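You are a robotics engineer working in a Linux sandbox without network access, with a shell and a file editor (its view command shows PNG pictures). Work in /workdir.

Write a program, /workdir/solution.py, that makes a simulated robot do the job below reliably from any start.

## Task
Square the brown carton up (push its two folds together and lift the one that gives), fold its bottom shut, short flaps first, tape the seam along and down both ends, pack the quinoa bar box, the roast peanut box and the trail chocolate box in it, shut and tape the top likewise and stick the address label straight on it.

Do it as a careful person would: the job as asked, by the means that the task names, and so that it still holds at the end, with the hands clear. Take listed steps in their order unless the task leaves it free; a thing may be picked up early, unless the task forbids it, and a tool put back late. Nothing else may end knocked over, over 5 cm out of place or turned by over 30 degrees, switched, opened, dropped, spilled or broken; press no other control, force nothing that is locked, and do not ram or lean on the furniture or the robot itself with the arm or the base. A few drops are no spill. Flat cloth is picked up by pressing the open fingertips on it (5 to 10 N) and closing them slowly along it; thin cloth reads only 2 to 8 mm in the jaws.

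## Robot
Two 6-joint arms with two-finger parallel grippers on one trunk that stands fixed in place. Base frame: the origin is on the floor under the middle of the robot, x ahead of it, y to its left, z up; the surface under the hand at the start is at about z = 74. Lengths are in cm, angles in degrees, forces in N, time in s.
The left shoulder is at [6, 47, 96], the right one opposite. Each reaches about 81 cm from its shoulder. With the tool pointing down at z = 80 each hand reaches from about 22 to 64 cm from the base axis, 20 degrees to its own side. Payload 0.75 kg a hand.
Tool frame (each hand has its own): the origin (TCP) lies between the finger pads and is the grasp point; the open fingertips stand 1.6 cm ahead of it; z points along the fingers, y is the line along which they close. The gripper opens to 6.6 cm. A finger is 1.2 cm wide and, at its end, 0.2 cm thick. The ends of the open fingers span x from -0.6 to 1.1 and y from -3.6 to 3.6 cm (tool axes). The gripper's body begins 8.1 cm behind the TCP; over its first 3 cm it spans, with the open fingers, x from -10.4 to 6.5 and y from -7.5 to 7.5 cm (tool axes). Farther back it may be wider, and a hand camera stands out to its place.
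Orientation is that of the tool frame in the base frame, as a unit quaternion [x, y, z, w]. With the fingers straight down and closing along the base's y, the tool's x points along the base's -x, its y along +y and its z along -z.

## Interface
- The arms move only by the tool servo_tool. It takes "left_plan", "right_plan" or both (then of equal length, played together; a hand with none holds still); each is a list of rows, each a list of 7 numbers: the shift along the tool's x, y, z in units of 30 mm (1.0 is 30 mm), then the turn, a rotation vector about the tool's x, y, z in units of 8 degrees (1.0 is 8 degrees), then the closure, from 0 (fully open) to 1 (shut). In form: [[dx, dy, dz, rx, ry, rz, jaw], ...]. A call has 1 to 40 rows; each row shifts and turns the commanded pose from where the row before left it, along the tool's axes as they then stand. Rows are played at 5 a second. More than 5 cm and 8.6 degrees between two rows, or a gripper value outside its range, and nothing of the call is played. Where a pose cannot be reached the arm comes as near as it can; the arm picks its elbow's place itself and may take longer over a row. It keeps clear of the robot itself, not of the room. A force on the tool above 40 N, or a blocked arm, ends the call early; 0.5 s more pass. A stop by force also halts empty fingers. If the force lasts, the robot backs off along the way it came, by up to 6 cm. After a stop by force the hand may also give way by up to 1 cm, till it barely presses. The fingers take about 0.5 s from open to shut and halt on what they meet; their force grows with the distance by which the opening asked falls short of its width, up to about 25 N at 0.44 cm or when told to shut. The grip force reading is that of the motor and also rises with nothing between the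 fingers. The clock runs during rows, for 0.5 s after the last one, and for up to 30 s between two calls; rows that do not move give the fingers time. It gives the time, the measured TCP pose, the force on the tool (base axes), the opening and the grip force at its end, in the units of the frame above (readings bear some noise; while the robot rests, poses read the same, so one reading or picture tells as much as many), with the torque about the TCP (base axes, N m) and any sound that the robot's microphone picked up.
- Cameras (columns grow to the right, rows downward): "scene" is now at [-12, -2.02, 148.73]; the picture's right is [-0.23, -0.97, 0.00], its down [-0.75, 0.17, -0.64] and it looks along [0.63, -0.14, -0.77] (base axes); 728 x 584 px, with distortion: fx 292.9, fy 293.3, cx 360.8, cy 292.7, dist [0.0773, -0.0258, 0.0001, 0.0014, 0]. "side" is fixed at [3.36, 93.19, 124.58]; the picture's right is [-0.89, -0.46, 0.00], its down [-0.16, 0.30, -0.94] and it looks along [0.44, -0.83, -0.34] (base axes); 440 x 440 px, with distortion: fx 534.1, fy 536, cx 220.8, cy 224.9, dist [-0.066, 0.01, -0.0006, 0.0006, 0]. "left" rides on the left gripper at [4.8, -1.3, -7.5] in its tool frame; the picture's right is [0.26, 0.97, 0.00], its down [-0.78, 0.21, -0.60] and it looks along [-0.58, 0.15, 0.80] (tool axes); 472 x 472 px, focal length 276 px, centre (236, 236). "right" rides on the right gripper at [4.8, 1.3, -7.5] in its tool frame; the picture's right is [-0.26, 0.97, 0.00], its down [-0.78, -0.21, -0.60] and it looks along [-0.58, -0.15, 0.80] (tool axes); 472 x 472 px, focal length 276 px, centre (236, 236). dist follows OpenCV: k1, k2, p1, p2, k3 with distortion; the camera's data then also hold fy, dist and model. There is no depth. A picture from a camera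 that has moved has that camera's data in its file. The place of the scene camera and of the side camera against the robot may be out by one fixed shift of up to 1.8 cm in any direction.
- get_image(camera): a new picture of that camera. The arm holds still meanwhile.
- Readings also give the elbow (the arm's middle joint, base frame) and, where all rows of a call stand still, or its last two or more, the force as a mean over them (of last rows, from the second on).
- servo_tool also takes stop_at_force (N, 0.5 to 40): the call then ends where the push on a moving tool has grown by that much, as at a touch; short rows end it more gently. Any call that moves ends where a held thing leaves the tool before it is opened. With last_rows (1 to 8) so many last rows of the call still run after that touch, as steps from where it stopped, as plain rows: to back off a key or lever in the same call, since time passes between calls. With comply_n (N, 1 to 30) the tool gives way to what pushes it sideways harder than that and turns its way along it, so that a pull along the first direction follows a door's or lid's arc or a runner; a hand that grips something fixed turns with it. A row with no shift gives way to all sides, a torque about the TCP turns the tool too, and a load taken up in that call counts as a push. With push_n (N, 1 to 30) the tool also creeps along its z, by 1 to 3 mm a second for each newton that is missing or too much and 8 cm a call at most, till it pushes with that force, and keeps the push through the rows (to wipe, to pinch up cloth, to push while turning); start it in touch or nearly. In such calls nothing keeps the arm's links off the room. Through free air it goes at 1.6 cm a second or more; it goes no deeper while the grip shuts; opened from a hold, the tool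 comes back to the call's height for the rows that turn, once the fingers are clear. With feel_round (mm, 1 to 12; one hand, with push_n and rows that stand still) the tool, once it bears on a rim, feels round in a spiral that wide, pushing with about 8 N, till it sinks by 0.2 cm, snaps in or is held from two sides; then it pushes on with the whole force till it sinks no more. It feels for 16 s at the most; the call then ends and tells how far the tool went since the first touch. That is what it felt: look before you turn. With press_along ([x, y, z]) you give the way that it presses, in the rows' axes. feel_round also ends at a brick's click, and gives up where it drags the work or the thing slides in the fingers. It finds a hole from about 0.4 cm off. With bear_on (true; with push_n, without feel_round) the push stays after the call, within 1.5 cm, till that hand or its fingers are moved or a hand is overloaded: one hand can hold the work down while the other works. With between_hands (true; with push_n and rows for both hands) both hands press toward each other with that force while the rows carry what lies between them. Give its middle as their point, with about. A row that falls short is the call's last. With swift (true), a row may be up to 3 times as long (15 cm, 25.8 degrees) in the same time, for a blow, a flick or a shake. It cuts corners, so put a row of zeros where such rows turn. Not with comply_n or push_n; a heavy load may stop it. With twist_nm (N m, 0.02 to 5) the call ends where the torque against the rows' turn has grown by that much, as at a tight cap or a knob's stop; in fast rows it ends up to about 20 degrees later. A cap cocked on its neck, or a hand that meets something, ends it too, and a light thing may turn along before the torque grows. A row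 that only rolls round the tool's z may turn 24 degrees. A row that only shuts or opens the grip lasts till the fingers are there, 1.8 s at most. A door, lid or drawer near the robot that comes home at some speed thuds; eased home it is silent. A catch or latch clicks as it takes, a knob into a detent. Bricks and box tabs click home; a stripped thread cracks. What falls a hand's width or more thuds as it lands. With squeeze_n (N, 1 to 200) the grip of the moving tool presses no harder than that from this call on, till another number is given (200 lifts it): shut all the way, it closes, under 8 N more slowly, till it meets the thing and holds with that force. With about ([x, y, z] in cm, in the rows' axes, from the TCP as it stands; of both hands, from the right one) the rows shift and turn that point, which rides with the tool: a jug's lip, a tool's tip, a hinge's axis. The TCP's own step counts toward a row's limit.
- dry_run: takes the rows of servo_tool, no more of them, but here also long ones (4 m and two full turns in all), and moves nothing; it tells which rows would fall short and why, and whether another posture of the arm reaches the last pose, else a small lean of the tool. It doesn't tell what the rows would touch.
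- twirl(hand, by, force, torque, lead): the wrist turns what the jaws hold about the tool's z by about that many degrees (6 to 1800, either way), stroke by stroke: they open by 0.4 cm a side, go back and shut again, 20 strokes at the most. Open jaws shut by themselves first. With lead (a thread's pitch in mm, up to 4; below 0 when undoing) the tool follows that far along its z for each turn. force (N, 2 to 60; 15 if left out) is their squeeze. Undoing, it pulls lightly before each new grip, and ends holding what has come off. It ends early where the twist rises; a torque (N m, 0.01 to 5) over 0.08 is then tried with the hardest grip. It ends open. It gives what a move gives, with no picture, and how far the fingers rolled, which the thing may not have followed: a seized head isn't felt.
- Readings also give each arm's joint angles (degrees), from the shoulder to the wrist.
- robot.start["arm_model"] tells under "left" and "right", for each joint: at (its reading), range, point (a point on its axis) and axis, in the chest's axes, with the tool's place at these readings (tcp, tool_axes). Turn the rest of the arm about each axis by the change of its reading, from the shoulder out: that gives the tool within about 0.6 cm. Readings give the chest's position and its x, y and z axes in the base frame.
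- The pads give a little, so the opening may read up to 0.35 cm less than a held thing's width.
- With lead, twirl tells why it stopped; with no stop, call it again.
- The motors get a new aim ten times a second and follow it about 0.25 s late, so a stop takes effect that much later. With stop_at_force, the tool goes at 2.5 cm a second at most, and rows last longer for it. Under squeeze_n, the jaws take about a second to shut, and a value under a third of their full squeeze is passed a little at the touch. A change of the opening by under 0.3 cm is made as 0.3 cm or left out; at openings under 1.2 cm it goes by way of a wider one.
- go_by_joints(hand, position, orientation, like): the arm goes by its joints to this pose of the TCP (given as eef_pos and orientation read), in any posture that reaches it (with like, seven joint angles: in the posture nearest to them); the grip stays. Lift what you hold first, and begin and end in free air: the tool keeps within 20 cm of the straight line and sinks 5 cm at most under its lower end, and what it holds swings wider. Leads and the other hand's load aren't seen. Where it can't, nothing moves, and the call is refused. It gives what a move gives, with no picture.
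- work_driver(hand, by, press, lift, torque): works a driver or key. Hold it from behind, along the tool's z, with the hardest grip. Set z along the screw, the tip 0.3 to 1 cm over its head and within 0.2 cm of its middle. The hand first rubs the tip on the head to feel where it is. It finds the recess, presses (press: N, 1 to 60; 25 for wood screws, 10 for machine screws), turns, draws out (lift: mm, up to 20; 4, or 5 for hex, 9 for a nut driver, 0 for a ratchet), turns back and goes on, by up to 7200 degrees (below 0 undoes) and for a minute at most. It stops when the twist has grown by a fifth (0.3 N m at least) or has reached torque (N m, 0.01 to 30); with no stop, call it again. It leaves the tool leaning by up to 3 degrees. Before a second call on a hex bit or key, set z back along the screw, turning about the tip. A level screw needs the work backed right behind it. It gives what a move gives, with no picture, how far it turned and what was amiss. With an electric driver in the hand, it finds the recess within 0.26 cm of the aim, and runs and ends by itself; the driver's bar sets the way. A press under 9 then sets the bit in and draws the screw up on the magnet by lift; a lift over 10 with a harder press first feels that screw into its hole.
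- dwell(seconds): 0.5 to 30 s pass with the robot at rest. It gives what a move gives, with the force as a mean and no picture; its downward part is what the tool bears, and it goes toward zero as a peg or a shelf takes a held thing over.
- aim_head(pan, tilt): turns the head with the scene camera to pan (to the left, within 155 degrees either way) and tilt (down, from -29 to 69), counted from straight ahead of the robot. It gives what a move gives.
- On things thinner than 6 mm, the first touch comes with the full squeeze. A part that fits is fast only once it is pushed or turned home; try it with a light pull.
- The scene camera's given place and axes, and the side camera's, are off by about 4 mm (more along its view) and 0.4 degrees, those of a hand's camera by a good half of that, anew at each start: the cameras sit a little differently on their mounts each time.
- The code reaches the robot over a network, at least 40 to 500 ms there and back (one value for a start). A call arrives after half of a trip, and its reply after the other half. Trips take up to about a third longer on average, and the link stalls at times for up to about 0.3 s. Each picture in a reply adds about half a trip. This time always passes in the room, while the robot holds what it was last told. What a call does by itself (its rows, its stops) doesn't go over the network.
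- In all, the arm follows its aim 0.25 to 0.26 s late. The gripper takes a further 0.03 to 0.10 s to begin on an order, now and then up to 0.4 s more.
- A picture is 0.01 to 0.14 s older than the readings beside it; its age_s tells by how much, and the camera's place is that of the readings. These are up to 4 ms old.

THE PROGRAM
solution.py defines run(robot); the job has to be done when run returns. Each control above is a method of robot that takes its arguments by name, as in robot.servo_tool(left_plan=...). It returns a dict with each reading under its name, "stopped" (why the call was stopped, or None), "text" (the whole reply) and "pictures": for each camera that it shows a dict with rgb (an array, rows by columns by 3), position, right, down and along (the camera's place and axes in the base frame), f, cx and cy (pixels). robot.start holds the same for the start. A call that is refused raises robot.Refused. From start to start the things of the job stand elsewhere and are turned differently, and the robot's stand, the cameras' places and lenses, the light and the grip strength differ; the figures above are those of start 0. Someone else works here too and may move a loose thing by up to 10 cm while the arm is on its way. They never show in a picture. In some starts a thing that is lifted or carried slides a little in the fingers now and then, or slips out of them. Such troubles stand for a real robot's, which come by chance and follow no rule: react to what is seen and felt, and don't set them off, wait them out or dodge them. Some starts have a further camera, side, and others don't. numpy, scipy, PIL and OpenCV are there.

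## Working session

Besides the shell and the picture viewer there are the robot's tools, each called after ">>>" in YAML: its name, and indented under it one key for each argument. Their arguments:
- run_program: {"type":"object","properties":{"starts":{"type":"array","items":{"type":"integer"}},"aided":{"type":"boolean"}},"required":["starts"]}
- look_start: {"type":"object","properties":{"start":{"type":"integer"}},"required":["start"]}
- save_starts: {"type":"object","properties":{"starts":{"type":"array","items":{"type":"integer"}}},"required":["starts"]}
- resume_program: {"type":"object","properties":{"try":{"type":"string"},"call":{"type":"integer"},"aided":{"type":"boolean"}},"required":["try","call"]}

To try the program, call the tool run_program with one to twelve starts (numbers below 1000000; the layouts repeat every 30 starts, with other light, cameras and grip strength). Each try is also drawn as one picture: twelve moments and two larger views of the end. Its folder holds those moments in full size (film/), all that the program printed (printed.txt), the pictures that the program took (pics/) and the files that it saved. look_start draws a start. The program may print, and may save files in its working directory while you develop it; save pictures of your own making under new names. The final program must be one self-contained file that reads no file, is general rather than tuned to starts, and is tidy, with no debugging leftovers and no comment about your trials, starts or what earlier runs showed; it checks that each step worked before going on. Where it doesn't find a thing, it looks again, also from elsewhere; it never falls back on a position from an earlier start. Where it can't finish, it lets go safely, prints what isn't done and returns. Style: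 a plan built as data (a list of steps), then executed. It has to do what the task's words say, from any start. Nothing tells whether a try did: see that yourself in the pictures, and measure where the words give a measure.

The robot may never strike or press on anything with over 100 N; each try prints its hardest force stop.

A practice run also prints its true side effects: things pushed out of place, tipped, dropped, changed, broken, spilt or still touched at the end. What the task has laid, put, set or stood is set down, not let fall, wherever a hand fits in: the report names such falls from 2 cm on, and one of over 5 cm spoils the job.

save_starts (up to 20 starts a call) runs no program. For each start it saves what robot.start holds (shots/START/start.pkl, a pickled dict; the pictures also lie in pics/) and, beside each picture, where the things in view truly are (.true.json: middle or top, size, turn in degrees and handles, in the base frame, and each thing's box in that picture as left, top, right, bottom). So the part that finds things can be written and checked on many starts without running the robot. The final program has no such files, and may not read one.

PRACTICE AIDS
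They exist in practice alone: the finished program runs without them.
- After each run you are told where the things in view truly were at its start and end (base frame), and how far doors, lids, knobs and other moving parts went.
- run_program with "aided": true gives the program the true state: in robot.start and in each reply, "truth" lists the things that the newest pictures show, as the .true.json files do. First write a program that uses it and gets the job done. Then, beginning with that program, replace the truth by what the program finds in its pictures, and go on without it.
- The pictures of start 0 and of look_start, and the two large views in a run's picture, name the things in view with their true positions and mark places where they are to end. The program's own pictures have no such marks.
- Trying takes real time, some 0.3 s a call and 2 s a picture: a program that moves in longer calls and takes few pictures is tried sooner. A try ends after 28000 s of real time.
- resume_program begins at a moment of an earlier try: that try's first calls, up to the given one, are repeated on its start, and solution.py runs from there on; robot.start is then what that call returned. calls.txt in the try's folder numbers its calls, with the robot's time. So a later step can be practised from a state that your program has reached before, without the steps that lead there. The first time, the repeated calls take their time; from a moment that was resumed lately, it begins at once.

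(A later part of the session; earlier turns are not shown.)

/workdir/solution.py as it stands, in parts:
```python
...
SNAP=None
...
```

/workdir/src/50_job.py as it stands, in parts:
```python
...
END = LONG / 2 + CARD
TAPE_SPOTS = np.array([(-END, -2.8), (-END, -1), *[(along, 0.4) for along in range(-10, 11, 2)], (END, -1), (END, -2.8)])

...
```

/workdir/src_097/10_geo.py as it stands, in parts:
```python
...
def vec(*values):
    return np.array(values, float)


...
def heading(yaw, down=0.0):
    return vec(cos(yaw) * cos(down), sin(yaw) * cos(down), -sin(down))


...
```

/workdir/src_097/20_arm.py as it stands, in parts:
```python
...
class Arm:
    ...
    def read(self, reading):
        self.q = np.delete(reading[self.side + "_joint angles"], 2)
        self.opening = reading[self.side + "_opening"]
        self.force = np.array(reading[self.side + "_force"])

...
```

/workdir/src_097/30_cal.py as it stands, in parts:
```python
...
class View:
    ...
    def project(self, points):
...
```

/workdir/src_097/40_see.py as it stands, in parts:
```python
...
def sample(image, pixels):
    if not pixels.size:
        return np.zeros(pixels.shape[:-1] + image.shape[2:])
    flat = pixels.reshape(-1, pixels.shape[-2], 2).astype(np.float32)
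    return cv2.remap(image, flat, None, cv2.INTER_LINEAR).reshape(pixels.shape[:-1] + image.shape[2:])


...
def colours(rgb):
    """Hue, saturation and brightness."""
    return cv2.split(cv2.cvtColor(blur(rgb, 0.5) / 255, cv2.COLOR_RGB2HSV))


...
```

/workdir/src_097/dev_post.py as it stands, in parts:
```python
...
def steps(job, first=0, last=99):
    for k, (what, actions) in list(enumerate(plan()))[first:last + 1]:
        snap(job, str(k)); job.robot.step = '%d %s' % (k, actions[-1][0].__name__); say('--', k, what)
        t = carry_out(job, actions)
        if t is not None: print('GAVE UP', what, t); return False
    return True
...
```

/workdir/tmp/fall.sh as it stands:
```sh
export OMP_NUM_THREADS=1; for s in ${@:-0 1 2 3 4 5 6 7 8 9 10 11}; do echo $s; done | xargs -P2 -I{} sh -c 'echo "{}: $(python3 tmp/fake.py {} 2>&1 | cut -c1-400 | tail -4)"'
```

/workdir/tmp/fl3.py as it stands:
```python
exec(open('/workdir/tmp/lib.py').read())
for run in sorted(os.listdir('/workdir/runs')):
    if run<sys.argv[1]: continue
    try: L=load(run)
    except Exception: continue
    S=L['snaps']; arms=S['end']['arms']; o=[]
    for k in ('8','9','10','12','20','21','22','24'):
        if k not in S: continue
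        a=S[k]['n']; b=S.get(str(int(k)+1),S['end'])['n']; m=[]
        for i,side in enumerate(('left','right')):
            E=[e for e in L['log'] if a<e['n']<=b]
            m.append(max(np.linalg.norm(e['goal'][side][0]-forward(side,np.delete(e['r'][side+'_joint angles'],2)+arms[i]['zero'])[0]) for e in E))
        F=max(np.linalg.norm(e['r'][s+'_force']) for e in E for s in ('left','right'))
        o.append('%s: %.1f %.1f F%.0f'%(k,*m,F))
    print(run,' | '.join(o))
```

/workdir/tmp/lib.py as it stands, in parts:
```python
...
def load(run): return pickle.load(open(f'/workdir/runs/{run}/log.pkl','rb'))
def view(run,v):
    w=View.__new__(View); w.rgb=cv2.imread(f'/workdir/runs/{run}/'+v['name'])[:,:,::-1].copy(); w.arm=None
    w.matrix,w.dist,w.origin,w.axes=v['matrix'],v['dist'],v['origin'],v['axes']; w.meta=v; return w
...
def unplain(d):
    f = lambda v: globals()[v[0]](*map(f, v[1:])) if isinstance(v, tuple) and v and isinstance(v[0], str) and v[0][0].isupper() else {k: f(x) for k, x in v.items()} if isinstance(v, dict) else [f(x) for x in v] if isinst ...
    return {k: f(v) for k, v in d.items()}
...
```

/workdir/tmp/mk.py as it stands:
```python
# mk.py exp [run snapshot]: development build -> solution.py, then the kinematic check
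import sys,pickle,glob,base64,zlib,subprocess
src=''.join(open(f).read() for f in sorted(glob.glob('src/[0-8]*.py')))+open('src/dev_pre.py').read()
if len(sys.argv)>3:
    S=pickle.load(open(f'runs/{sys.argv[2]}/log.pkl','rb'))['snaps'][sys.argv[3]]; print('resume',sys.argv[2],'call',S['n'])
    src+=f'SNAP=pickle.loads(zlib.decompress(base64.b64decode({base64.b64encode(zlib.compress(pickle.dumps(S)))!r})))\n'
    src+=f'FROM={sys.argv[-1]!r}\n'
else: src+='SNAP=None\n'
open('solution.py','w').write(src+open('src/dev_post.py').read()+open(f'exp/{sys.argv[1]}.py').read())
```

View /workdir/tmp/t.png

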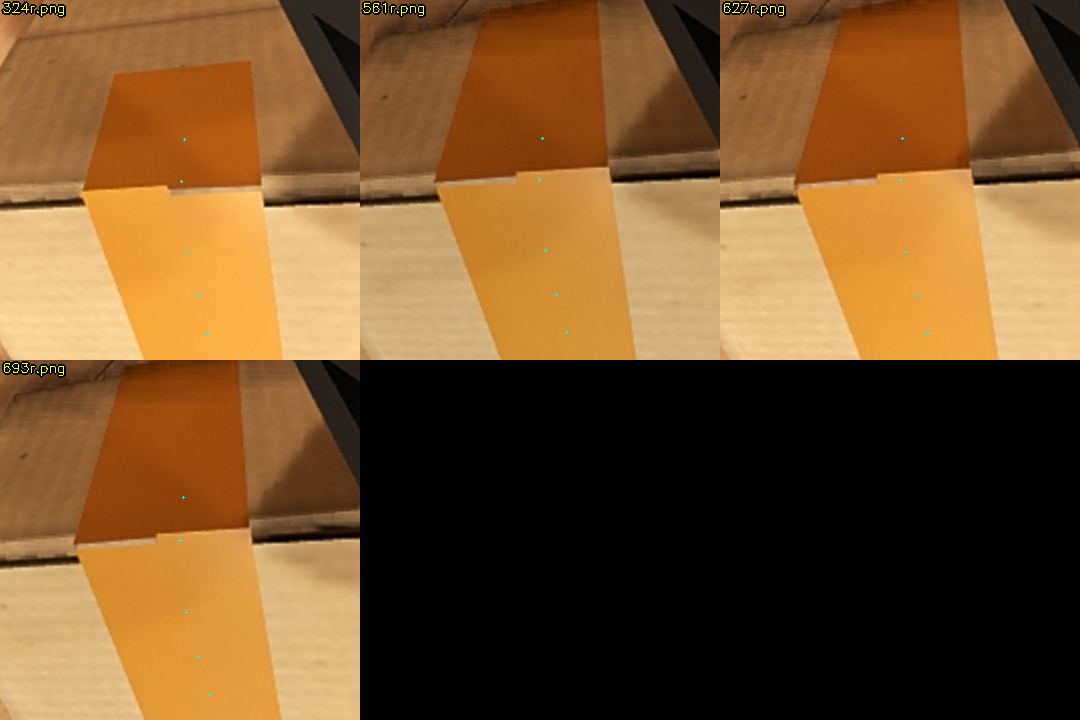

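```bash
cd /workdir && sed -i 's/(-END, -2.8), (-END, -1),/(-END, -2.9), (-END, -2),/; s/(END, -1), (END, -2.8)\])/(END, -1.8), (END, -2.8)])/' src/50_job.py && grep -n "^TAPE_SPOTS" src/50_job.py && cat > tmp/tg2.py <<'E'
exec(open('/workdir/tmp/lib.py').read())
for run in sorted(r for r in os.listdir('runs') if r>='095'):
  try: L=load(run)
  except Exception: continue
  V=L['views']
  for i,v in enumerate(V):
    if v['side']=='right' and 'check_tape' in v['step'] and v['gap']['right']>6:
        w=view(run,v); c=unplain(v['world'])['carton']; rim,yaw=c.seam
        if np.linalg.norm(w.origin-rim)>35: continue
        sp=rim+TAPE_SPOTS@[heading(yaw),Z]; ac=heading(yaw+90)
        def d(view,spots):
            s=colours(view.rgb)[1]; a,l,r,b=sample(s,view.project(spots+vec(-4,-1.3,1.3,4)[:,None,None]*ac)); return l+r-a-b
        f=d(w,sp[:-2]); n=d(view(run,V[i-1]),sp[2:])
        print(run,v['name'],(f[:2]*100).round(),(np.maximum(f[2:],n[:-2]).min()*100).round(),(n[-2:]*100).round())
E
python3 tmp/tg2.py
```

```text
14:TAPE_SPOTS = np.array([(-END, -2.9), (-END, -2), *[(along, 0.4) for along in range(-10, 11, 2)], (END, -1.8), (END, -2.8)])
096_start18 611r.png [57. 51.] 7.0 [69. 67.]
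096_start18 677r.png [56. 51.] 54.0 [68. 68.]
097_start32 284r.png [59. 50.] 52.0 [71. 69.]
097_start32 523r.png [48. 47.] 41.0 [68. 67.]
097_start34 310r.png [58. 57.] 28.0 [60. 58.]
097_start34 557r.png [52. 51.] 27.0 [60. 58.]
097_start38 285r.png [65. 61.] 64.0 [75. 74.]
097_start38 524r.png [56. 55.] 49.0 [73. 75.]
097_start39 305r.png [55. 53.] 67.0 [63. 61.]
097_start39 540r.png [49. 48.] 44.0 [61. 60.]
097_start40 300r.png [68. 61.] 67.0 [73. 73.]
097_start40 540r.png [65. 63.] 73.0 [68. 63.]
097_start41 289r.png [67. 66.] 57.0 [76. 75.]
097_start47 298r.png [64. 65.] 69.0 [71. 68.]
097_start49 298r.png [60. 63.] 70.0 [72. 73.]
097_start49 536r.png [57. 54.] 58.0 [67. 65.]
097_start51 324r.png [51. 53.] 57.0 [71. 71.]
097_start51 561r.png [47. 47.] 44.0 [68. 70.]
097_start51 627r.png [46. 47.] 43.0 [72. 68.]
097_start51 693r.png [47. 48.] 45.0 [69. 69.]
097_start52 322r.png [48. 47.] 48.0 [69. 67.]
097_start52 558r.png [46. 46.] 45.0 [65. 63.]
097_start53 290r.png [61. 63.] 60.0 [58. 56.]
097_start53 533r.png [59. 58.] 63.0 [56. 55.]
097_start54 313r.png [65. 65.] 67.0 [67. 68.]
097_start54 548r.png [62. 58.] 59.0 [67. 66.]
```

```bash
cd /workdir && python3 tmp/mk.py diag && sh tmp/fall.sh 0 1 2 3 | cut -c1-200; cat > exp/b10.py <<'E'
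PICS = 1
def dev(job):
    steps(job, int(FROM) if SNAP else 0, 12)
E
python3 tmp/mk.py b10; python3 tmp/fl3.py 097
```

```text
0: end at call 518 26 stick_label 
1: end at call 524 26 stick_label 
3: end at call 518 26 stick_label 
2: end at call 522 26 stick_label 
097_start32 8: 0.6 0.7 F8 | 9: 0.5 0.2 F8 | 10: 0.7 0.6 F18 | 12: 1.5 0.4 F15 | 20: 0.4 0.6 F7 | 21: 0.7 0.4 F9 | 22: 0.4 0.6 F17 | 24: 1.1 0.5 F13
097_start34 8: 0.4 1.0 F7 | 9: 2.0 0.5 F27 | 10: 2.1 0.8 F15 | 12: 1.7 0.4 F16 | 20: 0.5 0.5 F7 | 21: 0.5 0.4 F9 | 22: 0.5 0.5 F16 | 24: 1.1 0.5 F15
097_start38 8: 0.5 0.8 F7 | 9: 1.4 0.4 F17 | 10: 1.0 0.9 F16 | 12: 1.6 0.6 F16 | 20: 0.5 0.5 F7 | 21: 0.6 0.4 F8 | 22: 0.7 0.8 F18 | 24: 1.1 0.4 F13
097_start39 8: 0.4 0.5 F6 | 9: 2.1 0.5 F23 | 10: 1.4 0.9 F18 | 12: 1.8 0.5 F16 | 20: 0.5 0.5 F6 | 21: 0.4 0.5 F9 | 22: 0.6 0.4 F16 | 24: 1.1 0.6 F12
097_start40 8: 0.5 0.5 F7 | 9: 1.9 0.4 F24 | 10: 1.5 0.9 F16 | 12: 1.2 0.7 F17 | 20: 0.6 0.5 F6 | 21: 0.6 0.7 F8 | 22: 0.5 0.8 F15 | 24: 1.5 0.6 F14
097_start41 8: 0.5 1.1 F7 | 9: 1.9 0.3 F24 | 10: 1.2 1.1 F19 | 12: 1.3 0.4 F16
097_start47 8: 0.6 0.5 F7 | 9: 1.7 0.5 F23 | 10: 1.3 1.2 F21 | 12: 1.9 0.8 F18
097_start49 8: 0.4 0.6 F7 | 9: 0.4 0.3 F8 | 10: 0.7 0.6 F18 | 12: 1.1 0.7 F15 | 20: 0.6 0.6 F6 | 21: 0.7 0.7 F9 | 22: 0.7 0.6 F16 | 24: 0.8 0.4 F13
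097_start51 8: 0.3 0.9 F7 | 9: 1.7 0.3 F20 | 10: 2.8 3.1 F32 | 12: 1.7 0.6 F13 | 20: 0.7 0.6 F8 | 21: 0.6 0.6 F7 | 22: 0.4 0.4 F16 | 24: 1.3 0.6 F13
097_start52 8: 1.1 2.8 F13 | 9: 1.8 0.4 F27 | 10: 2.5 1.6 F24 | 12: 1.6 0.4 F15 | 20: 0.5 0.5 F6 | 21: 0.7 0.4 F10 | 22: 0.5 0.7 F19 | 24: 1.4 0.6 F12
097_start53 8: 0.4 1.2 F7 | 9: 1.6 0.3 F22 | 10: 1.7 1.7 F24 | 12: 1.8 0.4 F17 | 20: 0.6 0.6 F7 | 21: 0.7 0.5 F8 | 22: 0.6 0.4 F14 | 24: 1.0 0.6 F13
097_start54 8: 0.7 2.3 F26 | 9: 0.5 0.4 F8 | 10: 0.6 0.6 F16 | 12: 1.4 0.5 F16 | 20: 0.5 0.5 F7 | 21: 0.7 0.4 F9 | 22: 0.4 0.5 F16 | 24: 1.3 0.5 F13
098_start52 8: 0.3 0.5 F7 | 9: 2.4 0.8 F24 | 10: 2.4 1.6 F19
099_start52 8: 0.5 0.6 F7 | 9: 0.6 0.2 F9
```

>>> run_program:
  starts: [34,39,40,41,51,52,53,54]
  aided: true

```text
start 34: the program ran to its end; ended at 617 s after 224 calls; force stops 0; side effects: parcel left bottom is still touched; picture: runs/100_start34/film.png
truly, at the start (base frame, cm): brown carton middle [46.1, -16.0, 74.2], turned -96.0 degrees; quinoa bar box middle [41.3, 0.7, 75.9], turned 9.0 degrees; brown carton inside top [41.7, -15.6, 81.8], turned -96.0 degrees; roast peanut box middle [42.8, 10.5, 76.0], turned 8.0 degrees; trail chocolate box middle [53.1, 8.0, 75.5], turned -100.0 degrees; address label middle [62.7, 5.5, 81.5], turned -95.0 degrees; brown carton left bottom flap middle [38.0, -11.7, 74.8], turned to 0.0 degrees (shut 90.0, open 0.0); brown carton back bottom flap middle [35.8, -30.1, 75.1], turned to 0.0 degrees (shut 90.0, open 0.0); brown carton back wall middle [44.6, -31.0, 75.1], turned to 178.0 degrees (shut 90.0, open 0.0); brown carton right bottom flap middle [35.8, -33.6, 74.4], turned to -0.0 degrees (shut 90.0, open 0.0); brown carton left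 wall middle [46.5, -12.6, 74.8], turned to 2.0 degrees (shut 90.0, open 0.0); brown carton front bottom flap middle [37.3, -15.2, 74.2], turned to 0.0 degrees (shut 90.0, open 0.0); brown carton right wall middle [44.3, -34.5, 74.4], turned to 2.0 degrees (shut 90.0, open 0.0); brown carton back top flap middle [53.4, -31.9, 75.1], turned to 0.0 degrees (shut 90.0, open 0.0); brown carton right top flap middle [52.7, -35.3, 74.4], turned to -0.0 degrees (shut 90.0, open 0.0); label feeder middle [65.3, 5.2, 77.7], turned -95.0 degrees
truly, at the end (base frame, cm): brown carton middle [32.2, -57.2, 74.1], turned -96.0 degrees; quinoa bar box middle [46.8, 30.1, 75.9], turned -89.0 degrees; brown carton inside top [25.8, -56.7, 80.2], turned -96.0 degrees; roast peanut box middle [37.2, 30.7, 76.0], turned -89.0 degrees; trail chocolate box middle [56.2, 29.1, 75.5], turned -89.0 degrees; address label middle [62.7, 5.5, 81.5], turned -95.0 degrees; brown carton back top flap middle [36.2, -66.6, 88.4], turned to 1.2 degrees (shut 90.0, open 0.0); brown carton back wall middle [27.7, -65.6, 86.1], turned to 124.5 degrees (shut 90.0, open 0.0); brown carton back bottom flap middle [19.1, -64.6, 84.4], turned to -12.4 degrees (shut 90.0, open 0.0); brown carton left top flap middle [39.2, -51.3, 82.9], turned to -0.3 degrees (shut 90.0, open 0.0); brown carton right top flap middle [36.8, -73.4, 82.0], turned to 0.9 degrees (shut 90.0, open 0.0); brown carton left wall middle [31.1, -50.3, 80.5], turned to 55.5 degrees (shut 90.0, open 0.0); brown carton right wall middle [28.7, -72.5, 79.6], turned to 55.5 degrees (shut 90.0, open 0.0); brown carton front top flap middle [40.6, -58.2, 76.6], turned to 0.8 degrees (shut 90.0, open 0.0); brown carton left bottom flap middle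 [23.1, -49.6, 78.0], turned to 5.1 degrees (shut 90.0, open 0.0); brown carton right bottom flap middle [20.6, -71.1, 77.5], turned to 6.3 degrees (shut 90.0, open 0.0)
truly, parts that move: brown carton left bottom flap turns from 90 (shut) to 0 (open) degrees: 0 at the start, -0.2 to 17.6 on the way, 5.1 at the end; brown carton back bottom flap turns from 90 (shut) to 0 (open) degrees: 0 at the start, -26.4 to 0.1 on the way, -12.4 at the end; brown carton back wall turns from 90 (shut) to 0 (open) degrees: 178 at the start, 45 to 178 on the way, 124.5 at the end; brown carton right bottom flap turns from 90 (shut) to 0 (open) degrees: -0 at the start, -0 to 19.3 on the way, 6.3 at the end; brown carton left wall turns from 90 (shut) to 0 (open) degrees: 2 at the start, 2 to 135 on the way, 55.5 at the end; brown carton front bottom flap turns from 90 (shut) to 0 (open) degrees: 0 at the start, -18.5 to 1.6 on the way, -7.9 at the end; brown carton right wall turns from 90 (shut) to 0 (open) degrees: 2 at the start, 2 to 135 on the way, 55.5 at the end; brown carton back top flap turns from 90 (shut) to 0 (open) degrees: 0 at the start, -0.9 to 3 on the way, 1.2 at the end
#176 9 fold_pair TROUBLE the carton was not found
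#190 9 fold_pair TROUBLE the carton was not found
#204 9 fold_pair TROUBLE the carton was not found
#218 9 fold_pair TROUBLE the carton was not found
GAVE UP fold the bottom's short flaps the carton was not found
end at call 224 9 fold_pair

start 39: the program ran to its end; ended at 610 s after 225 calls; force stops 0; side effects: none; picture: runs/100_start39/film.png
truly, at the start (base frame, cm): quinoa bar box middle [36.3, -7.0, 75.9], turned 14.0 degrees; brown carton inside top [41.1, -25.8, 81.8], turned -104.0 degrees; roast peanut box middle [37.3, 1.4, 76.0], turned 9.0 degrees; trail chocolate box middle [45.9, -5.5, 75.5], turned -86.0 degrees; address label middle [56.2, -3.9, 81.5], turned -106.0 degrees; brown carton back wall middle [41.8, -41.4, 75.1], turned to 178.0 degrees (shut 90.0, open 0.0); brown carton back bottom flap middle [33.2, -39.2, 75.1], turned to 0.0 degrees (shut 90.0, open 0.0); brown carton back top flap middle [50.4, -43.5, 75.1], turned to 0.0 degrees (shut 90.0, open 0.0); brown carton left wall middle [46.3, -23.4, 74.8], turned to 2.0 degrees (shut 90.0, open 0.0); brown carton front bottom flap middle [36.8, -24.7, 74.2], turned to 0.0 degrees (shut 90.0, open 0.0); brown carton front top flap middle [54.1, -29.0, 74.2], turned to 0.0 degrees (shut 90.0, open 0.0); brown carton left bottom flap middle [38.1, -21.4, 74.8], turned to 0.0 degrees (shut 90.0, open 0.0); brown carton left top flap middle [54.5, -25.5, 74.8], turned to 0.0 degrees (shut 90.0, open 0.0); red tape gun middle [49.2, -62.9, 76.9], turned 3.0 degrees; leaflet middle [80.2, -36.3, 87.3], turned -94.0 degrees; label feeder middle [58.7, -4.6, 77.7], turned -106.0 degrees
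truly, at the end (base frame, cm): brown carton middle [42.0, -7.8, 86.6], turned 137.0 degrees; quinoa bar box middle [42.1, 20.6, 75.9], turned -90.0 degrees; brown carton inside top [36.8, -13.5, 91.1], turned 137.0 degrees; roast peanut box middle [32.4, 21.3, 76.0], turned -90.0 degrees; trail chocolate box middle [51.4, 20.1, 75.5], turned -90.0 degrees; address label middle [56.2, -3.9, 81.5], turned -106.0 degrees; red tape gun middle [49.2, -62.9, 76.9], turned 3.0 degrees
truly, parts that move: brown carton back wall turns from 90 (shut) to 0 (open) degrees: 178 at the start, 45 to 178 on the way, 91.2 at the end; brown carton back bottom flap turns from 90 (shut) to 0 (open) degrees: 0 at the start, -21.1 to 90.4 on the way, 53.3 at the end; brown carton back top flap turns from 90 (shut) to 0 (open) degrees: 0 at the start, -24.3 to 0 on the way, -9.7 at the end; brown carton left wall turns from 90 (shut) to 0 (open) degrees: 2 at the start, 2 to 135 on the way, 88.8 at the end; brown carton front bottom flap turns from 90 (shut) to 0 (open) degrees: 0 at the start, -20.9 to 90.4 on the way, 53.3 at the end; brown carton front top flap turns from 90 (shut) to 0 (open) degrees: 0 at the start, -0.2 to 2 on the way, 2 at the end; brown carton left bottom flap turns from 90 (shut) to 0 (open) degrees: 0 at the start, 0 to 151.8 on the way, 91.9 at the end; brown carton left top flap turns from 90 (shut) to 0 (open) degrees: 0 at the start, 0 to 28.6 on the way, 16.2 at the end
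end at call 225 12 fold_pair

start 40: the program ran to its end; ended at 608 s after 224 calls; force stops 0; side effects: parcel right is still touched; picture: runs/100_start40/film.png
truly, at the start (base frame, cm): brown carton middle [53.3, -17.0, 74.2], turned -101.0 degrees; quinoa bar box middle [40.7, 2.6, 75.9], turned -1.0 degrees; brown carton inside top [49.0, -16.2, 81.8], turned -101.0 degrees; roast peanut box middle [41.8, 12.8, 76.0], turned -19.0 degrees; trail chocolate box middle [52.5, 4.0, 75.5], turned -67.0 degrees; address label middle [63.2, 4.7, 81.5], turned -74.0 degrees; brown carton left bottom flap middle [45.7, -12.0, 74.8], turned to 0.0 degrees (shut 90.0, open 0.0); brown carton front bottom flap middle [44.6, -15.3, 74.2], turned to 0.0 degrees (shut 90.0, open 0.0); brown carton left wall middle [54.0, -13.6, 74.8], turned to 2.0 degrees (shut 90.0, open 0.0); label feeder middle [65.7, 5.4, 77.7], turned -74.0 degrees; brown carton back bottom flap middle [41.8, -30.1, 75.1], turned to 0.0 degrees (shut 90.0, open 0.0); brown carton right bottom flap middle [41.5, -33.6, 74.4], turned to -0.0 degrees (shut 90.0, open 0.0); brown carton left top flap middle [62.4, -15.2, 74.8], turned to 0.0 degrees (shut 90.0, open 0.0); brown carton back wall middle [50.5, -31.7, 75.1], turned to 178.0 degrees (shut 90.0, open 0.0)
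truly, at the end (base frame, cm): brown carton middle [28.5, -49.3, 86.1], turned -161.0 degrees; quinoa bar box middle [47.2, 30.5, 75.9], turned -89.0 degrees; brown carton inside top [28.8, -56.6, 91.1], turned -161.0 degrees; roast peanut box middle [37.5, 31.4, 76.0], turned -90.0 degrees; trail chocolate box middle [56.6, 30.4, 75.5], turned -89.0 degrees; address label middle [63.2, 4.7, 81.5], turned -74.0 degrees; brown carton left bottom flap middle [34.0, -53.7, 97.9], turned to 5.3 degrees (shut 90.0, open 0.0); brown carton back bottom flap middle [24.3, -65.4, 93.8], turned to -13.1 degrees (shut 90.0, open 0.0); brown carton front bottom flap middle [24.7, -48.8, 94.1], turned to -8.5 degrees (shut 90.0, open 0.0); brown carton left wall middle [37.8, -53.7, 90.4], turned to 68.6 degrees (shut 90.0, open 0.0); brown carton back wall middle [27.7, -64.6, 85.7], turned to 111.4 degrees (shut 90.0, open 0.0); brown carton right bottom flap middle [15.3, -60.3, 89.3], turned to 6.9 degrees (shut 90.0, open 0.0); brown carton right wall middle [18.4, -60.2, 81.5], turned to 68.6 degrees (shut 90.0, open 0.0); brown carton left top flap middle [41.4, -53.7, 82.7], turned to -0.2 degrees (shut 90.0, open 0.0); brown carton back top flap middle [31.4, -64.5, 77.6], turned to 1.3 degrees (shut 90.0, open 0.0); brown carton front top flap middle [32.3, -49.4, 78.0], turned to 1.2 degrees (shut 90.0, open 0.0)
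truly, parts that move: brown carton left bottom flap turns from 90 (shut) to 0 (open) degrees: 0 at the start, 0 to 18.5 on the way, 5.3 at the end; brown carton front bottom flap turns from 90 (shut) to 0 (open) degrees: 0 at the start, -19.9 to 0.4 on the way, -8.5 at the end; brown carton left wall turns from 90 (shut) to 0 (open) degrees: 2 at the start, 2 to 135 on the way, 68.6 at the end; brown carton back bottom flap turns from 90 (shut) to 0 (open) degrees: 0 at the start, -27.7 to 0 on the way, -13.1 at the end; brown carton right bottom flap turns from 90 (shut) to 0 (open) degrees: -0 at the start, -0 to 19.4 on the way, 6.9 at the end; brown carton left top flap turns from 90 (shut) to 0 (open) degrees: 0 at the start, -0.3 to 0 on the way, -0.2 at the end; brown carton back wall turns from 90 (shut) to 0 (open) degrees: 178 at the start, 45 to 178 on the way, 111.4 at the end; brown carton back top flap turns from 90 (shut) to 0 (open) degrees: 0 at the start, -3.6 to 2.2 on the way, 1.3 at the end
#176 9 fold_pair TROUBLE the carton was not found
#190 9 fold_pair TROUBLE the carton was not found
#204 9 fold_pair TROUBLE the carton was not found
#218 9 fold_pair TROUBLE the carton was not found
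GAVE UP fold the bottom's short flaps the carton was not found
end at call 224 9 fold_pair

start 41: the program ran to its end; ended at 665 s after 229 calls; force stops 0; side effects: none; picture: runs/100_start41/film.png
truly, at the start (base frame, cm): brown carton middle [49.2, -19.1, 74.2], turned -77.0 degrees; quinoa bar box middle [41.9, 0.1, 75.9], turned -12.0 degrees; brown carton inside top [44.9, -20.1, 81.8], turned -77.0 degrees; roast peanut box middle [41.8, 12.0, 76.0], turned 17.0 degrees; trail chocolate box middle [52.9, 5.3, 75.5], turned -85.0 degrees; address label middle [61.7, 5.7, 81.5], turned -101.0 degrees; brown carton left bottom flap middle [40.1, -17.6, 74.8], turned to 0.0 degrees (shut 90.0, open 0.0); brown carton front bottom flap middle [40.6, -21.2, 74.2], turned to 0.0 degrees (shut 90.0, open 0.0); brown carton left wall middle [48.4, -15.7, 74.8], turned to 2.0 degrees (shut 90.0, open 0.0); brown carton back bottom flap middle [44.0, -35.7, 75.1], turned to 0.0 degrees (shut 90.0, open 0.0); brown carton right bottom flap middle [45.2, -39.1, 74.4], turned to -0.0 degrees (shut 90.0, open 0.0); brown carton back wall middle [52.6, -33.7, 75.1], turned to 178.0 degrees (shut 90.0, open 0.0); label feeder middle [64.2, 5.2, 77.7], turned -101.0 degrees; brown carton left top flap middle [56.7, -13.8, 74.8], turned to 0.0 degrees (shut 90.0, open 0.0); brown carton front top flap middle [57.9, -17.1, 74.2], turned to 0.0 degrees (shut 90.0, open 0.0); brown carton right wall middle [53.4, -37.2, 74.4], turned to 2.0 degrees (shut 90.0, open 0.0)
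truly, at the end (base frame, cm): brown carton middle [36.3, -29.1, 74.4], turned -134.0 degrees; quinoa bar box middle [47.0, 30.9, 75.9], turned -90.0 degrees; brown carton inside top [33.3, -26.2, 82.3], turned -134.0 degrees; roast peanut box middle [37.4, 31.3, 76.0], turned -90.0 degrees; trail chocolate box middle [56.2, 29.8, 75.5], turned -89.0 degrees; address label middle [61.7, 5.7, 81.5], turned -101.0 degrees; brown carton back top flap middle [38.5, -40.2, 87.9], turned to 1.4 degrees (shut 90.0, open 0.0); brown carton right top flap middle [32.5, -45.4, 80.9], turned to 0.9 degrees (shut 90.0, open 0.0); brown carton back wall middle [32.1, -34.0, 88.3], turned to 115.1 degrees (shut 90.0, open 0.0); brown carton right wall middle [26.4, -39.5, 81.2], turned to 64.9 degrees (shut 90.0, open 0.0); brown carton back bottom flap middle [25.8, -27.9, 89.5], turned to -13.5 degrees (shut 90.0, open 0.0); brown carton right bottom flap middle [20.7, -33.3, 81.7], turned to 7.9 degrees (shut 90.0, open 0.0); red tape gun middle [55.4, -56.6, 76.9], turned 6.0 degrees; brown carton front top flap middle [42.7, -35.3, 74.3], turned to 1.9 degrees (shut 90.0, open 0.0); brown carton left top flap middle [48.1, -29.5, 81.3], turned to 0.1 degrees (shut 90.0, open 0.0)
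truly, parts that move: brown carton left bottom flap turns from 90 (shut) to 0 (open) degrees: 0 at the start, 0 to 19.8 on the way, 6.1 at the end; brown carton front bottom flap turns from 90 (shut) to 0 (open) degrees: 0 at the start, -21.4 to 0.4 on the way, -5.7 at the end; brown carton left wall turns from 90 (shut) to 0 (open) degrees: 2 at the start, 2 to 135 on the way, 64.9 at the end; brown carton back bottom flap turns from 90 (shut) to 0 (open) degrees: 0 at the start, -28.9 to 0 on the way, -13.5 at the end; brown carton right bottom flap turns from 90 (shut) to 0 (open) degrees: -0 at the start, -0 to 21.5 on the way, 7.9 at the end; brown carton back wall turns from 90 (shut) to 0 (open) degrees: 178 at the start, 45 to 178 on the way, 115.1 at the end; brown carton left top flap turns from 90 (shut) to 0 (open) degrees: 0 at the start, 0 to 0.1 on the way, 0.1 at the end; brown carton front top flap turns from 90 (shut) to 0 (open) degrees: 0 at the start, -0.3 to 4.9 on the way, 1.9 at the end
#181 9 fold_pair TROUBLE the carton was not found
#195 9 fold_pair TROUBLE the carton was not found
#209 9 fold_pair TROUBLE the carton was not found
#223 9 fold_pair TROUBLE the carton was not found
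GAVE UP fold the bottom's short flaps the carton was not found
end at call 229 9 fold_pair

start 51: the program ran to its end; ended at 788 s after 296 calls; force stops 1, the hardest at 41 N; side effects: none; picture: runs/100_start51/film.png
truly, at the start (base frame, cm): quinoa bar box middle [41.5, 2.0, 75.9], turned 0.0 degrees; brown carton inside top [47.0, -17.5, 81.8], turned -90.0 degrees; roast peanut box middle [42.5, 12.0, 76.0], turned 0.0 degrees; trail chocolate box middle [52.5, 6.0, 75.5], turned -90.0 degrees; address label middle [62.9, 6.0, 81.5], turned -90.0 degrees; brown carton left bottom flap middle [43.0, -14.0, 74.8], turned to 0.0 degrees (shut 90.0, open 0.0); brown carton front bottom flap middle [42.6, -17.5, 74.2], turned to 0.0 degrees (shut 90.0, open 0.0); brown carton back bottom flap middle [42.6, -32.5, 75.1], turned to 0.0 degrees (shut 90.0, open 0.0); brown carton left wall middle [51.5, -14.0, 74.8], turned to 2.0 degrees (shut 90.0, open 0.0); brown carton right bottom flap middle [43.0, -36.0, 74.4], turned to -0.0 degrees (shut 90.0, open 0.0); brown carton back wall middle [51.5, -32.5, 75.1], turned to 178.0 degrees (shut 90.0, open 0.0); label feeder middle [65.5, 6.0, 77.7], turned -90.0 degrees; brown carton right wall middle [51.5, -36.0, 74.4], turned to 2.0 degrees (shut 90.0, open 0.0); brown carton left top flap middle [60.0, -14.0, 74.8], turned to 0.0 degrees (shut 90.0, open 0.0); brown carton front top flap middle [60.4, -17.5, 74.2], turned to 0.0 degrees (shut 90.0, open 0.0)
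truly, at the end (base frame, cm): brown carton middle [46.6, -7.1, 86.6], turned 140.0 degrees; quinoa bar box middle [47.1, 30.5, 75.9], turned -90.0 degrees; brown carton inside top [41.6, -13.0, 91.1], turned 140.0 degrees; roast peanut box middle [37.3, 31.2, 76.0], turned -91.0 degrees; trail chocolate box middle [56.5, 29.3, 75.5], turned -90.0 degrees; address label middle [62.9, 6.0, 81.5], turned -90.0 degrees; red tape gun middle [55.5, -56.0, 76.9], turned 10.0 degrees
truly, parts that move: brown carton left bottom flap turns from 90 (shut) to 0 (open) degrees: 0 at the start, 0 to 151.9 on the way, 91.9 at the end; brown carton front bottom flap turns from 90 (shut) to 0 (open) degrees: 0 at the start, -20.9 to 90.4 on the way, 53.2 at the end; brown carton back bottom flap turns from 90 (shut) to 0 (open) degrees: 0 at the start, -45 to 90.4 on the way, 53.3 at the end; brown carton left wall turns from 90 (shut) to 0 (open) degrees: 2 at the start, 2 to 135 on the way, 88.2 at the end; brown carton right bottom flap turns from 90 (shut) to 0 (open) degrees: -0 at the start, -0 to 151 on the way, 91.3 at the end; brown carton back wall turns from 90 (shut) to 0 (open) degrees: 178 at the start, 45 to 178 on the way, 91.8 at the end; brown carton right wall turns from 90 (shut) to 0 (open) degrees: 2 at the start, 2 to 135 on the way, 88.2 at the end; brown carton left top flap turns from 90 (shut) to 0 (open) degrees: 0 at the start, 0 to 0 on the way, -0 at the end
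#171 9 fold_pair TROUBLE a flap is stuck
#230 10 set_short TROUBLE the move was stopped: stopped in row 1 (right hand): the force on the tool passed its limit at 41 N (the readings are from after the stop); the comman
end at call 296 12 fold_pair

start 52: the program ran to its end; ended at 587 s after 220 calls; force stops 0; side effects: none; picture: runs/100_start52/film.png
truly, at the start (base frame, cm): quinoa bar box middle [41.5, 2.0, 75.9], turned 0.0 degrees; brown carton inside top [47.0, -17.5, 81.8], turned -90.0 degrees; roast peanut box middle [42.5, 12.0, 76.0], turned 0.0 degrees; trail chocolate box middle [52.5, 6.0, 75.5], turned -90.0 degrees; address label middle [62.9, 6.0, 81.5], turned -90.0 degrees; brown carton back bottom flap middle [42.6, -32.5, 75.1], turned to 0.0 degrees (shut 90.0, open 0.0); brown carton right bottom flap middle [43.0, -36.0, 74.4], turned to -0.0 degrees (shut 90.0, open 0.0); brown carton front bottom flap middle [42.6, -17.5, 74.2], turned to 0.0 degrees (shut 90.0, open 0.0); brown carton back wall middle [51.5, -32.5, 75.1], turned to 178.0 degrees (shut 90.0, open 0.0); brown carton left bottom flap middle [43.0, -14.0, 74.8], turned to 0.0 degrees (shut 90.0, open 0.0); brown carton right wall middle [51.5, -36.0, 74.4], turned to 2.0 degrees (shut 90.0, open 0.0); brown carton left wall middle [51.5, -14.0, 74.8], turned to 2.0 degrees (shut 90.0, open 0.0); brown carton back top flap middle [60.4, -32.5, 75.1], turned to 0.0 degrees (shut 90.0, open 0.0); brown carton right top flap middle [60.0, -36.0, 74.4], turned to -0.0 degrees (shut 90.0, open 0.0); brown carton front top flap middle [60.4, -17.5, 74.2], turned to 0.0 degrees (shut 90.0, open 0.0); brown carton left top flap middle [60.0, -14.0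, 74.8], turned to 0.0 degrees (shut 90.0, open 0.0)
truly, at the end (base frame, cm): brown carton middle [46.7, -5.7, 86.6], turned 142.0 degrees; quinoa bar box middle [46.4, 30.6, 75.9], turned -89.0 degrees; brown carton inside top [42.0, -11.8, 91.1], turned 142.0 degrees; roast peanut box middle [36.7, 31.3, 76.0], turned -89.0 degrees; trail chocolate box middle [55.8, 29.7, 75.5], turned -89.0 degrees; address label middle [62.9, 6.0, 81.5], turned -90.0 degrees; red tape gun middle [55.5, -56.0, 76.9], turned 10.0 degrees
truly, parts that move: brown carton back bottom flap turns from 90 (shut) to 0 (open) degrees: 0 at the start, -21.7 to 90.4 on the way, 53.3 at the end; brown carton right bottom flap turns from 90 (shut) to 0 (open) degrees: -0 at the start, -0 to 150.9 on the way, 91.2 at the end; brown carton front bottom flap turns from 90 (shut) to 0 (open) degrees: 0 at the start, -20.9 to 90.4 on the way, 53.2 at the end; brown carton back wall turns from 90 (shut) to 0 (open) degrees: 178 at the start, 45 to 178 on the way, 92.3 at the end; brown carton left bottom flap turns from 90 (shut) to 0 (open) degrees: 0 at the start, 0 to 151.3 on the way, 91.6 at the end; brown carton right wall turns from 90 (shut) to 0 (open) degrees: 2 at the start, 2 to 135 on the way, 87.7 at the end; brown carton left wall turns from 90 (shut) to 0 (open) degrees: 2 at the start, 2 to 135 on the way, 87.7 at the end; brown carton back top flap turns from 90 (shut) to 0 (open) degrees: 0 at the start, -0.1 to 6.8 on the way, 1.3 at the end
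end at call 220 12 fold_pair

start 53: the program ran to its end; ended at 890 s after 310 calls; force stops 2, the hardest at 46 N; side effects: none; picture: runs/100_start53/film.png
truly, at the start (base frame, cm): quinoa bar box middle [41.5, 2.0, 75.9], turned 0.0 degrees; brown carton inside top [47.0, -17.5, 81.8], turned -90.0 degrees; roast peanut box middle [42.5, 12.0, 76.0], turned 0.0 degrees; trail chocolate box middle [52.5, 6.0, 75.5], turned -90.0 degrees; address label middle [62.9, 6.0, 81.5], turned -90.0 degrees; brown carton left bottom flap middle [43.0, -14.0, 74.8], turned to 0.0 degrees (shut 90.0, open 0.0); brown carton front bottom flap middle [42.6, -17.5, 74.2], turned to 0.0 degrees (shut 90.0, open 0.0); brown carton left wall middle [51.5, -14.0, 74.8], turned to 2.0 degrees (shut 90.0, open 0.0); brown carton back bottom flap middle [42.6, -32.5, 75.1], turned to 0.0 degrees (shut 90.0, open 0.0); brown carton right bottom flap middle [43.0, -36.0, 74.4], turned to -0.0 degrees (shut 90.0, open 0.0); brown carton back wall middle [51.5, -32.5, 75.1], turned to 178.0 degrees (shut 90.0, open 0.0); brown carton left top flap middle [60.0, -14.0, 74.8], turned to 0.0 degrees (shut 90.0, open 0.0); brown carton right wall middle [51.5, -36.0, 74.4], turned to 2.0 degrees (shut 90.0, open 0.0); brown carton front top flap middle [60.4, -17.5, 74.2], turned to 0.0 degrees (shut 90.0, open 0.0); brown carton back top flap middle [60.4, -32.5, 75.1], turned to 0.0 degrees (shut 90.0, open 0.0); brown carton right top flap middle [60.0, -36.0, 74.4], turned to -0.0 degrees (shut 90.0, open 0.0)
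truly, at the end (base frame, cm): brown carton middle [50.6, -3.4, 86.6], turned 137.0 degrees; quinoa bar box middle [47.5, 30.6, 75.9], turned -91.0 degrees; brown carton inside top [45.4, -9.0, 91.1], turned 137.0 degrees; roast peanut box middle [37.8, 31.4, 76.0], turned -92.0 degrees; trail chocolate box middle [56.9, 29.2, 75.5], turned -91.0 degrees; address label middle [62.9, 6.0, 81.5], turned -90.0 degrees; red tape gun middle [55.5, -56.0, 76.9], turned 10.0 degrees
truly, parts that move: brown carton left bottom flap turns from 90 (shut) to 0 (open) degrees: 0 at the start, 0 to 151.3 on the way, 91.6 at the end; brown carton front bottom flap turns from 90 (shut) to 0 (open) degrees: 0 at the start, -20.3 to 89.8 on the way, 52.9 at the end; brown carton left wall turns from 90 (shut) to 0 (open) degrees: 2 at the start, 2 to 135 on the way, 87.4 at the end; brown carton back bottom flap turns from 90 (shut) to 0 (open) degrees: 0 at the start, -31.8 to 17.1 on the way, 2.4 at the end; brown carton right bottom flap turns from 90 (shut) to 0 (open) degrees: -0 at the start, -0 to 151.3 on the way, 91.3 at the end; brown carton back wall turns from 90 (shut) to 0 (open) degrees: 178 at the start, 45 to 178 on the way, 92.6 at the end; brown carton left top flap turns from 90 (shut) to 0 (open) degrees: 0 at the start, 0 to 0.3 on the way, 0.3 at the end; brown carton right wall turns from 90 (shut) to 0 (open) degrees: 2 at the start, 2 to 135 on the way, 87.4 at the end
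#184 10 set_short TROUBLE the move was stopped: stopped in row 1 (right hand): the force on the tool passed its limit at 46 N (the readings are from after the stop); the comman
#225 12 fold_pair TROUBLE the move was stopped: stopped in row 2 (right hand): the force on the tool passed its limit at 40 N (the readings are from after the stop); the comman
end at call 310 12 fold_pair

start 54: the program ran to its end; ended at 561 s after 220 calls; force stops 0; side effects: none; picture: runs/100_start54/film.png
truly, at the start (base frame, cm): quinoa bar box middle [41.5, 2.0, 75.9], turned 0.0 degrees; brown carton inside top [47.0, -17.5, 81.8], turned -90.0 degrees; roast peanut box middle [42.5, 12.0, 76.0], turned 0.0 degrees; trail chocolate box middle [52.5, 6.0, 75.5], turned -90.0 degrees; address label middle [62.9, 6.0, 81.5], turned -90.0 degrees; brown carton back bottom flap middle [42.6, -32.5, 75.1], turned to 0.0 degrees (shut 90.0, open 0.0); brown carton front bottom flap middle [42.6, -17.5, 74.2], turned to 0.0 degrees (shut 90.0, open 0.0); brown carton left bottom flap middle [43.0, -14.0, 74.8], turned to 0.0 degrees (shut 90.0, open 0.0); brown carton back wall middle [51.5, -32.5, 75.1], turned to 178.0 degrees (shut 90.0, open 0.0); brown carton right bottom flap middle [43.0, -36.0, 74.4], turned to -0.0 degrees (shut 90.0, open 0.0); brown carton left wall middle [51.5, -14.0, 74.8], turned to 2.0 degrees (shut 90.0, open 0.0); brown carton right wall middle [51.5, -36.0, 74.4], turned to 2.0 degrees (shut 90.0, open 0.0); brown carton back top flap middle [60.4, -32.5, 75.1], turned to 0.0 degrees (shut 90.0, open 0.0); brown carton front top flap middle [60.4, -17.5, 74.2], turned to 0.0 degrees (shut 90.0, open 0.0); brown carton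 left top flap middle [60.0, -14.0, 74.8], turned to 0.0 degrees (shut 90.0, open 0.0); brown carton right top flap middle [60.0, -36.0, 74.4], turned to -0.0 degrees (shut 90.0, open 0.0)
truly, at the end (base frame, cm): brown carton middle [47.0, -6.7, 86.6], turned 137.0 degrees; quinoa bar box middle [47.3, 30.8, 75.9], turned -90.0 degrees; brown carton inside top [41.8, -12.3, 91.1], turned 137.0 degrees; roast peanut box middle [37.6, 31.5, 76.0], turned -90.0 degrees; trail chocolate box middle [56.7, 29.3, 75.5], turned -91.0 degrees; address label middle [62.9, 6.0, 81.5], turned -90.0 degrees; red tape gun middle [55.5, -56.0, 76.9], turned 10.0 degrees
truly, parts that move: brown carton back bottom flap turns from 90 (shut) to 0 (open) degrees: 0 at the start, -20.4 to 90.4 on the way, 53.3 at the end; brown carton front bottom flap turns from 90 (shut) to 0 (open) degrees: 0 at the start, -21.2 to 90.4 on the way, 53.2 at the end; brown carton left bottom flap turns from 90 (shut) to 0 (open) degrees: 0 at the start, 0 to 151.8 on the way, 91.8 at the end; brown carton back wall turns from 90 (shut) to 0 (open) degrees: 178 at the start, 45 to 178 on the way, 92.6 at the end; brown carton right bottom flap turns from 90 (shut) to 0 (open) degrees: -0 at the start, -0 to 151.6 on the way, 91.6 at the end; brown carton left wall turns from 90 (shut) to 0 (open) degrees: 2 at the start, 2 to 135 on the way, 87.4 at the end; brown carton right wall turns from 90 (shut) to 0 (open) degrees: 2 at the start, 2 to 135 on the way, 87.4 at the end; brown carton back top flap turns from 90 (shut) to 0 (open) degrees: 0 at the start, -0.1 to 4.6 on the way, 1.1 at the end
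end at call 220 12 fold_pair
```

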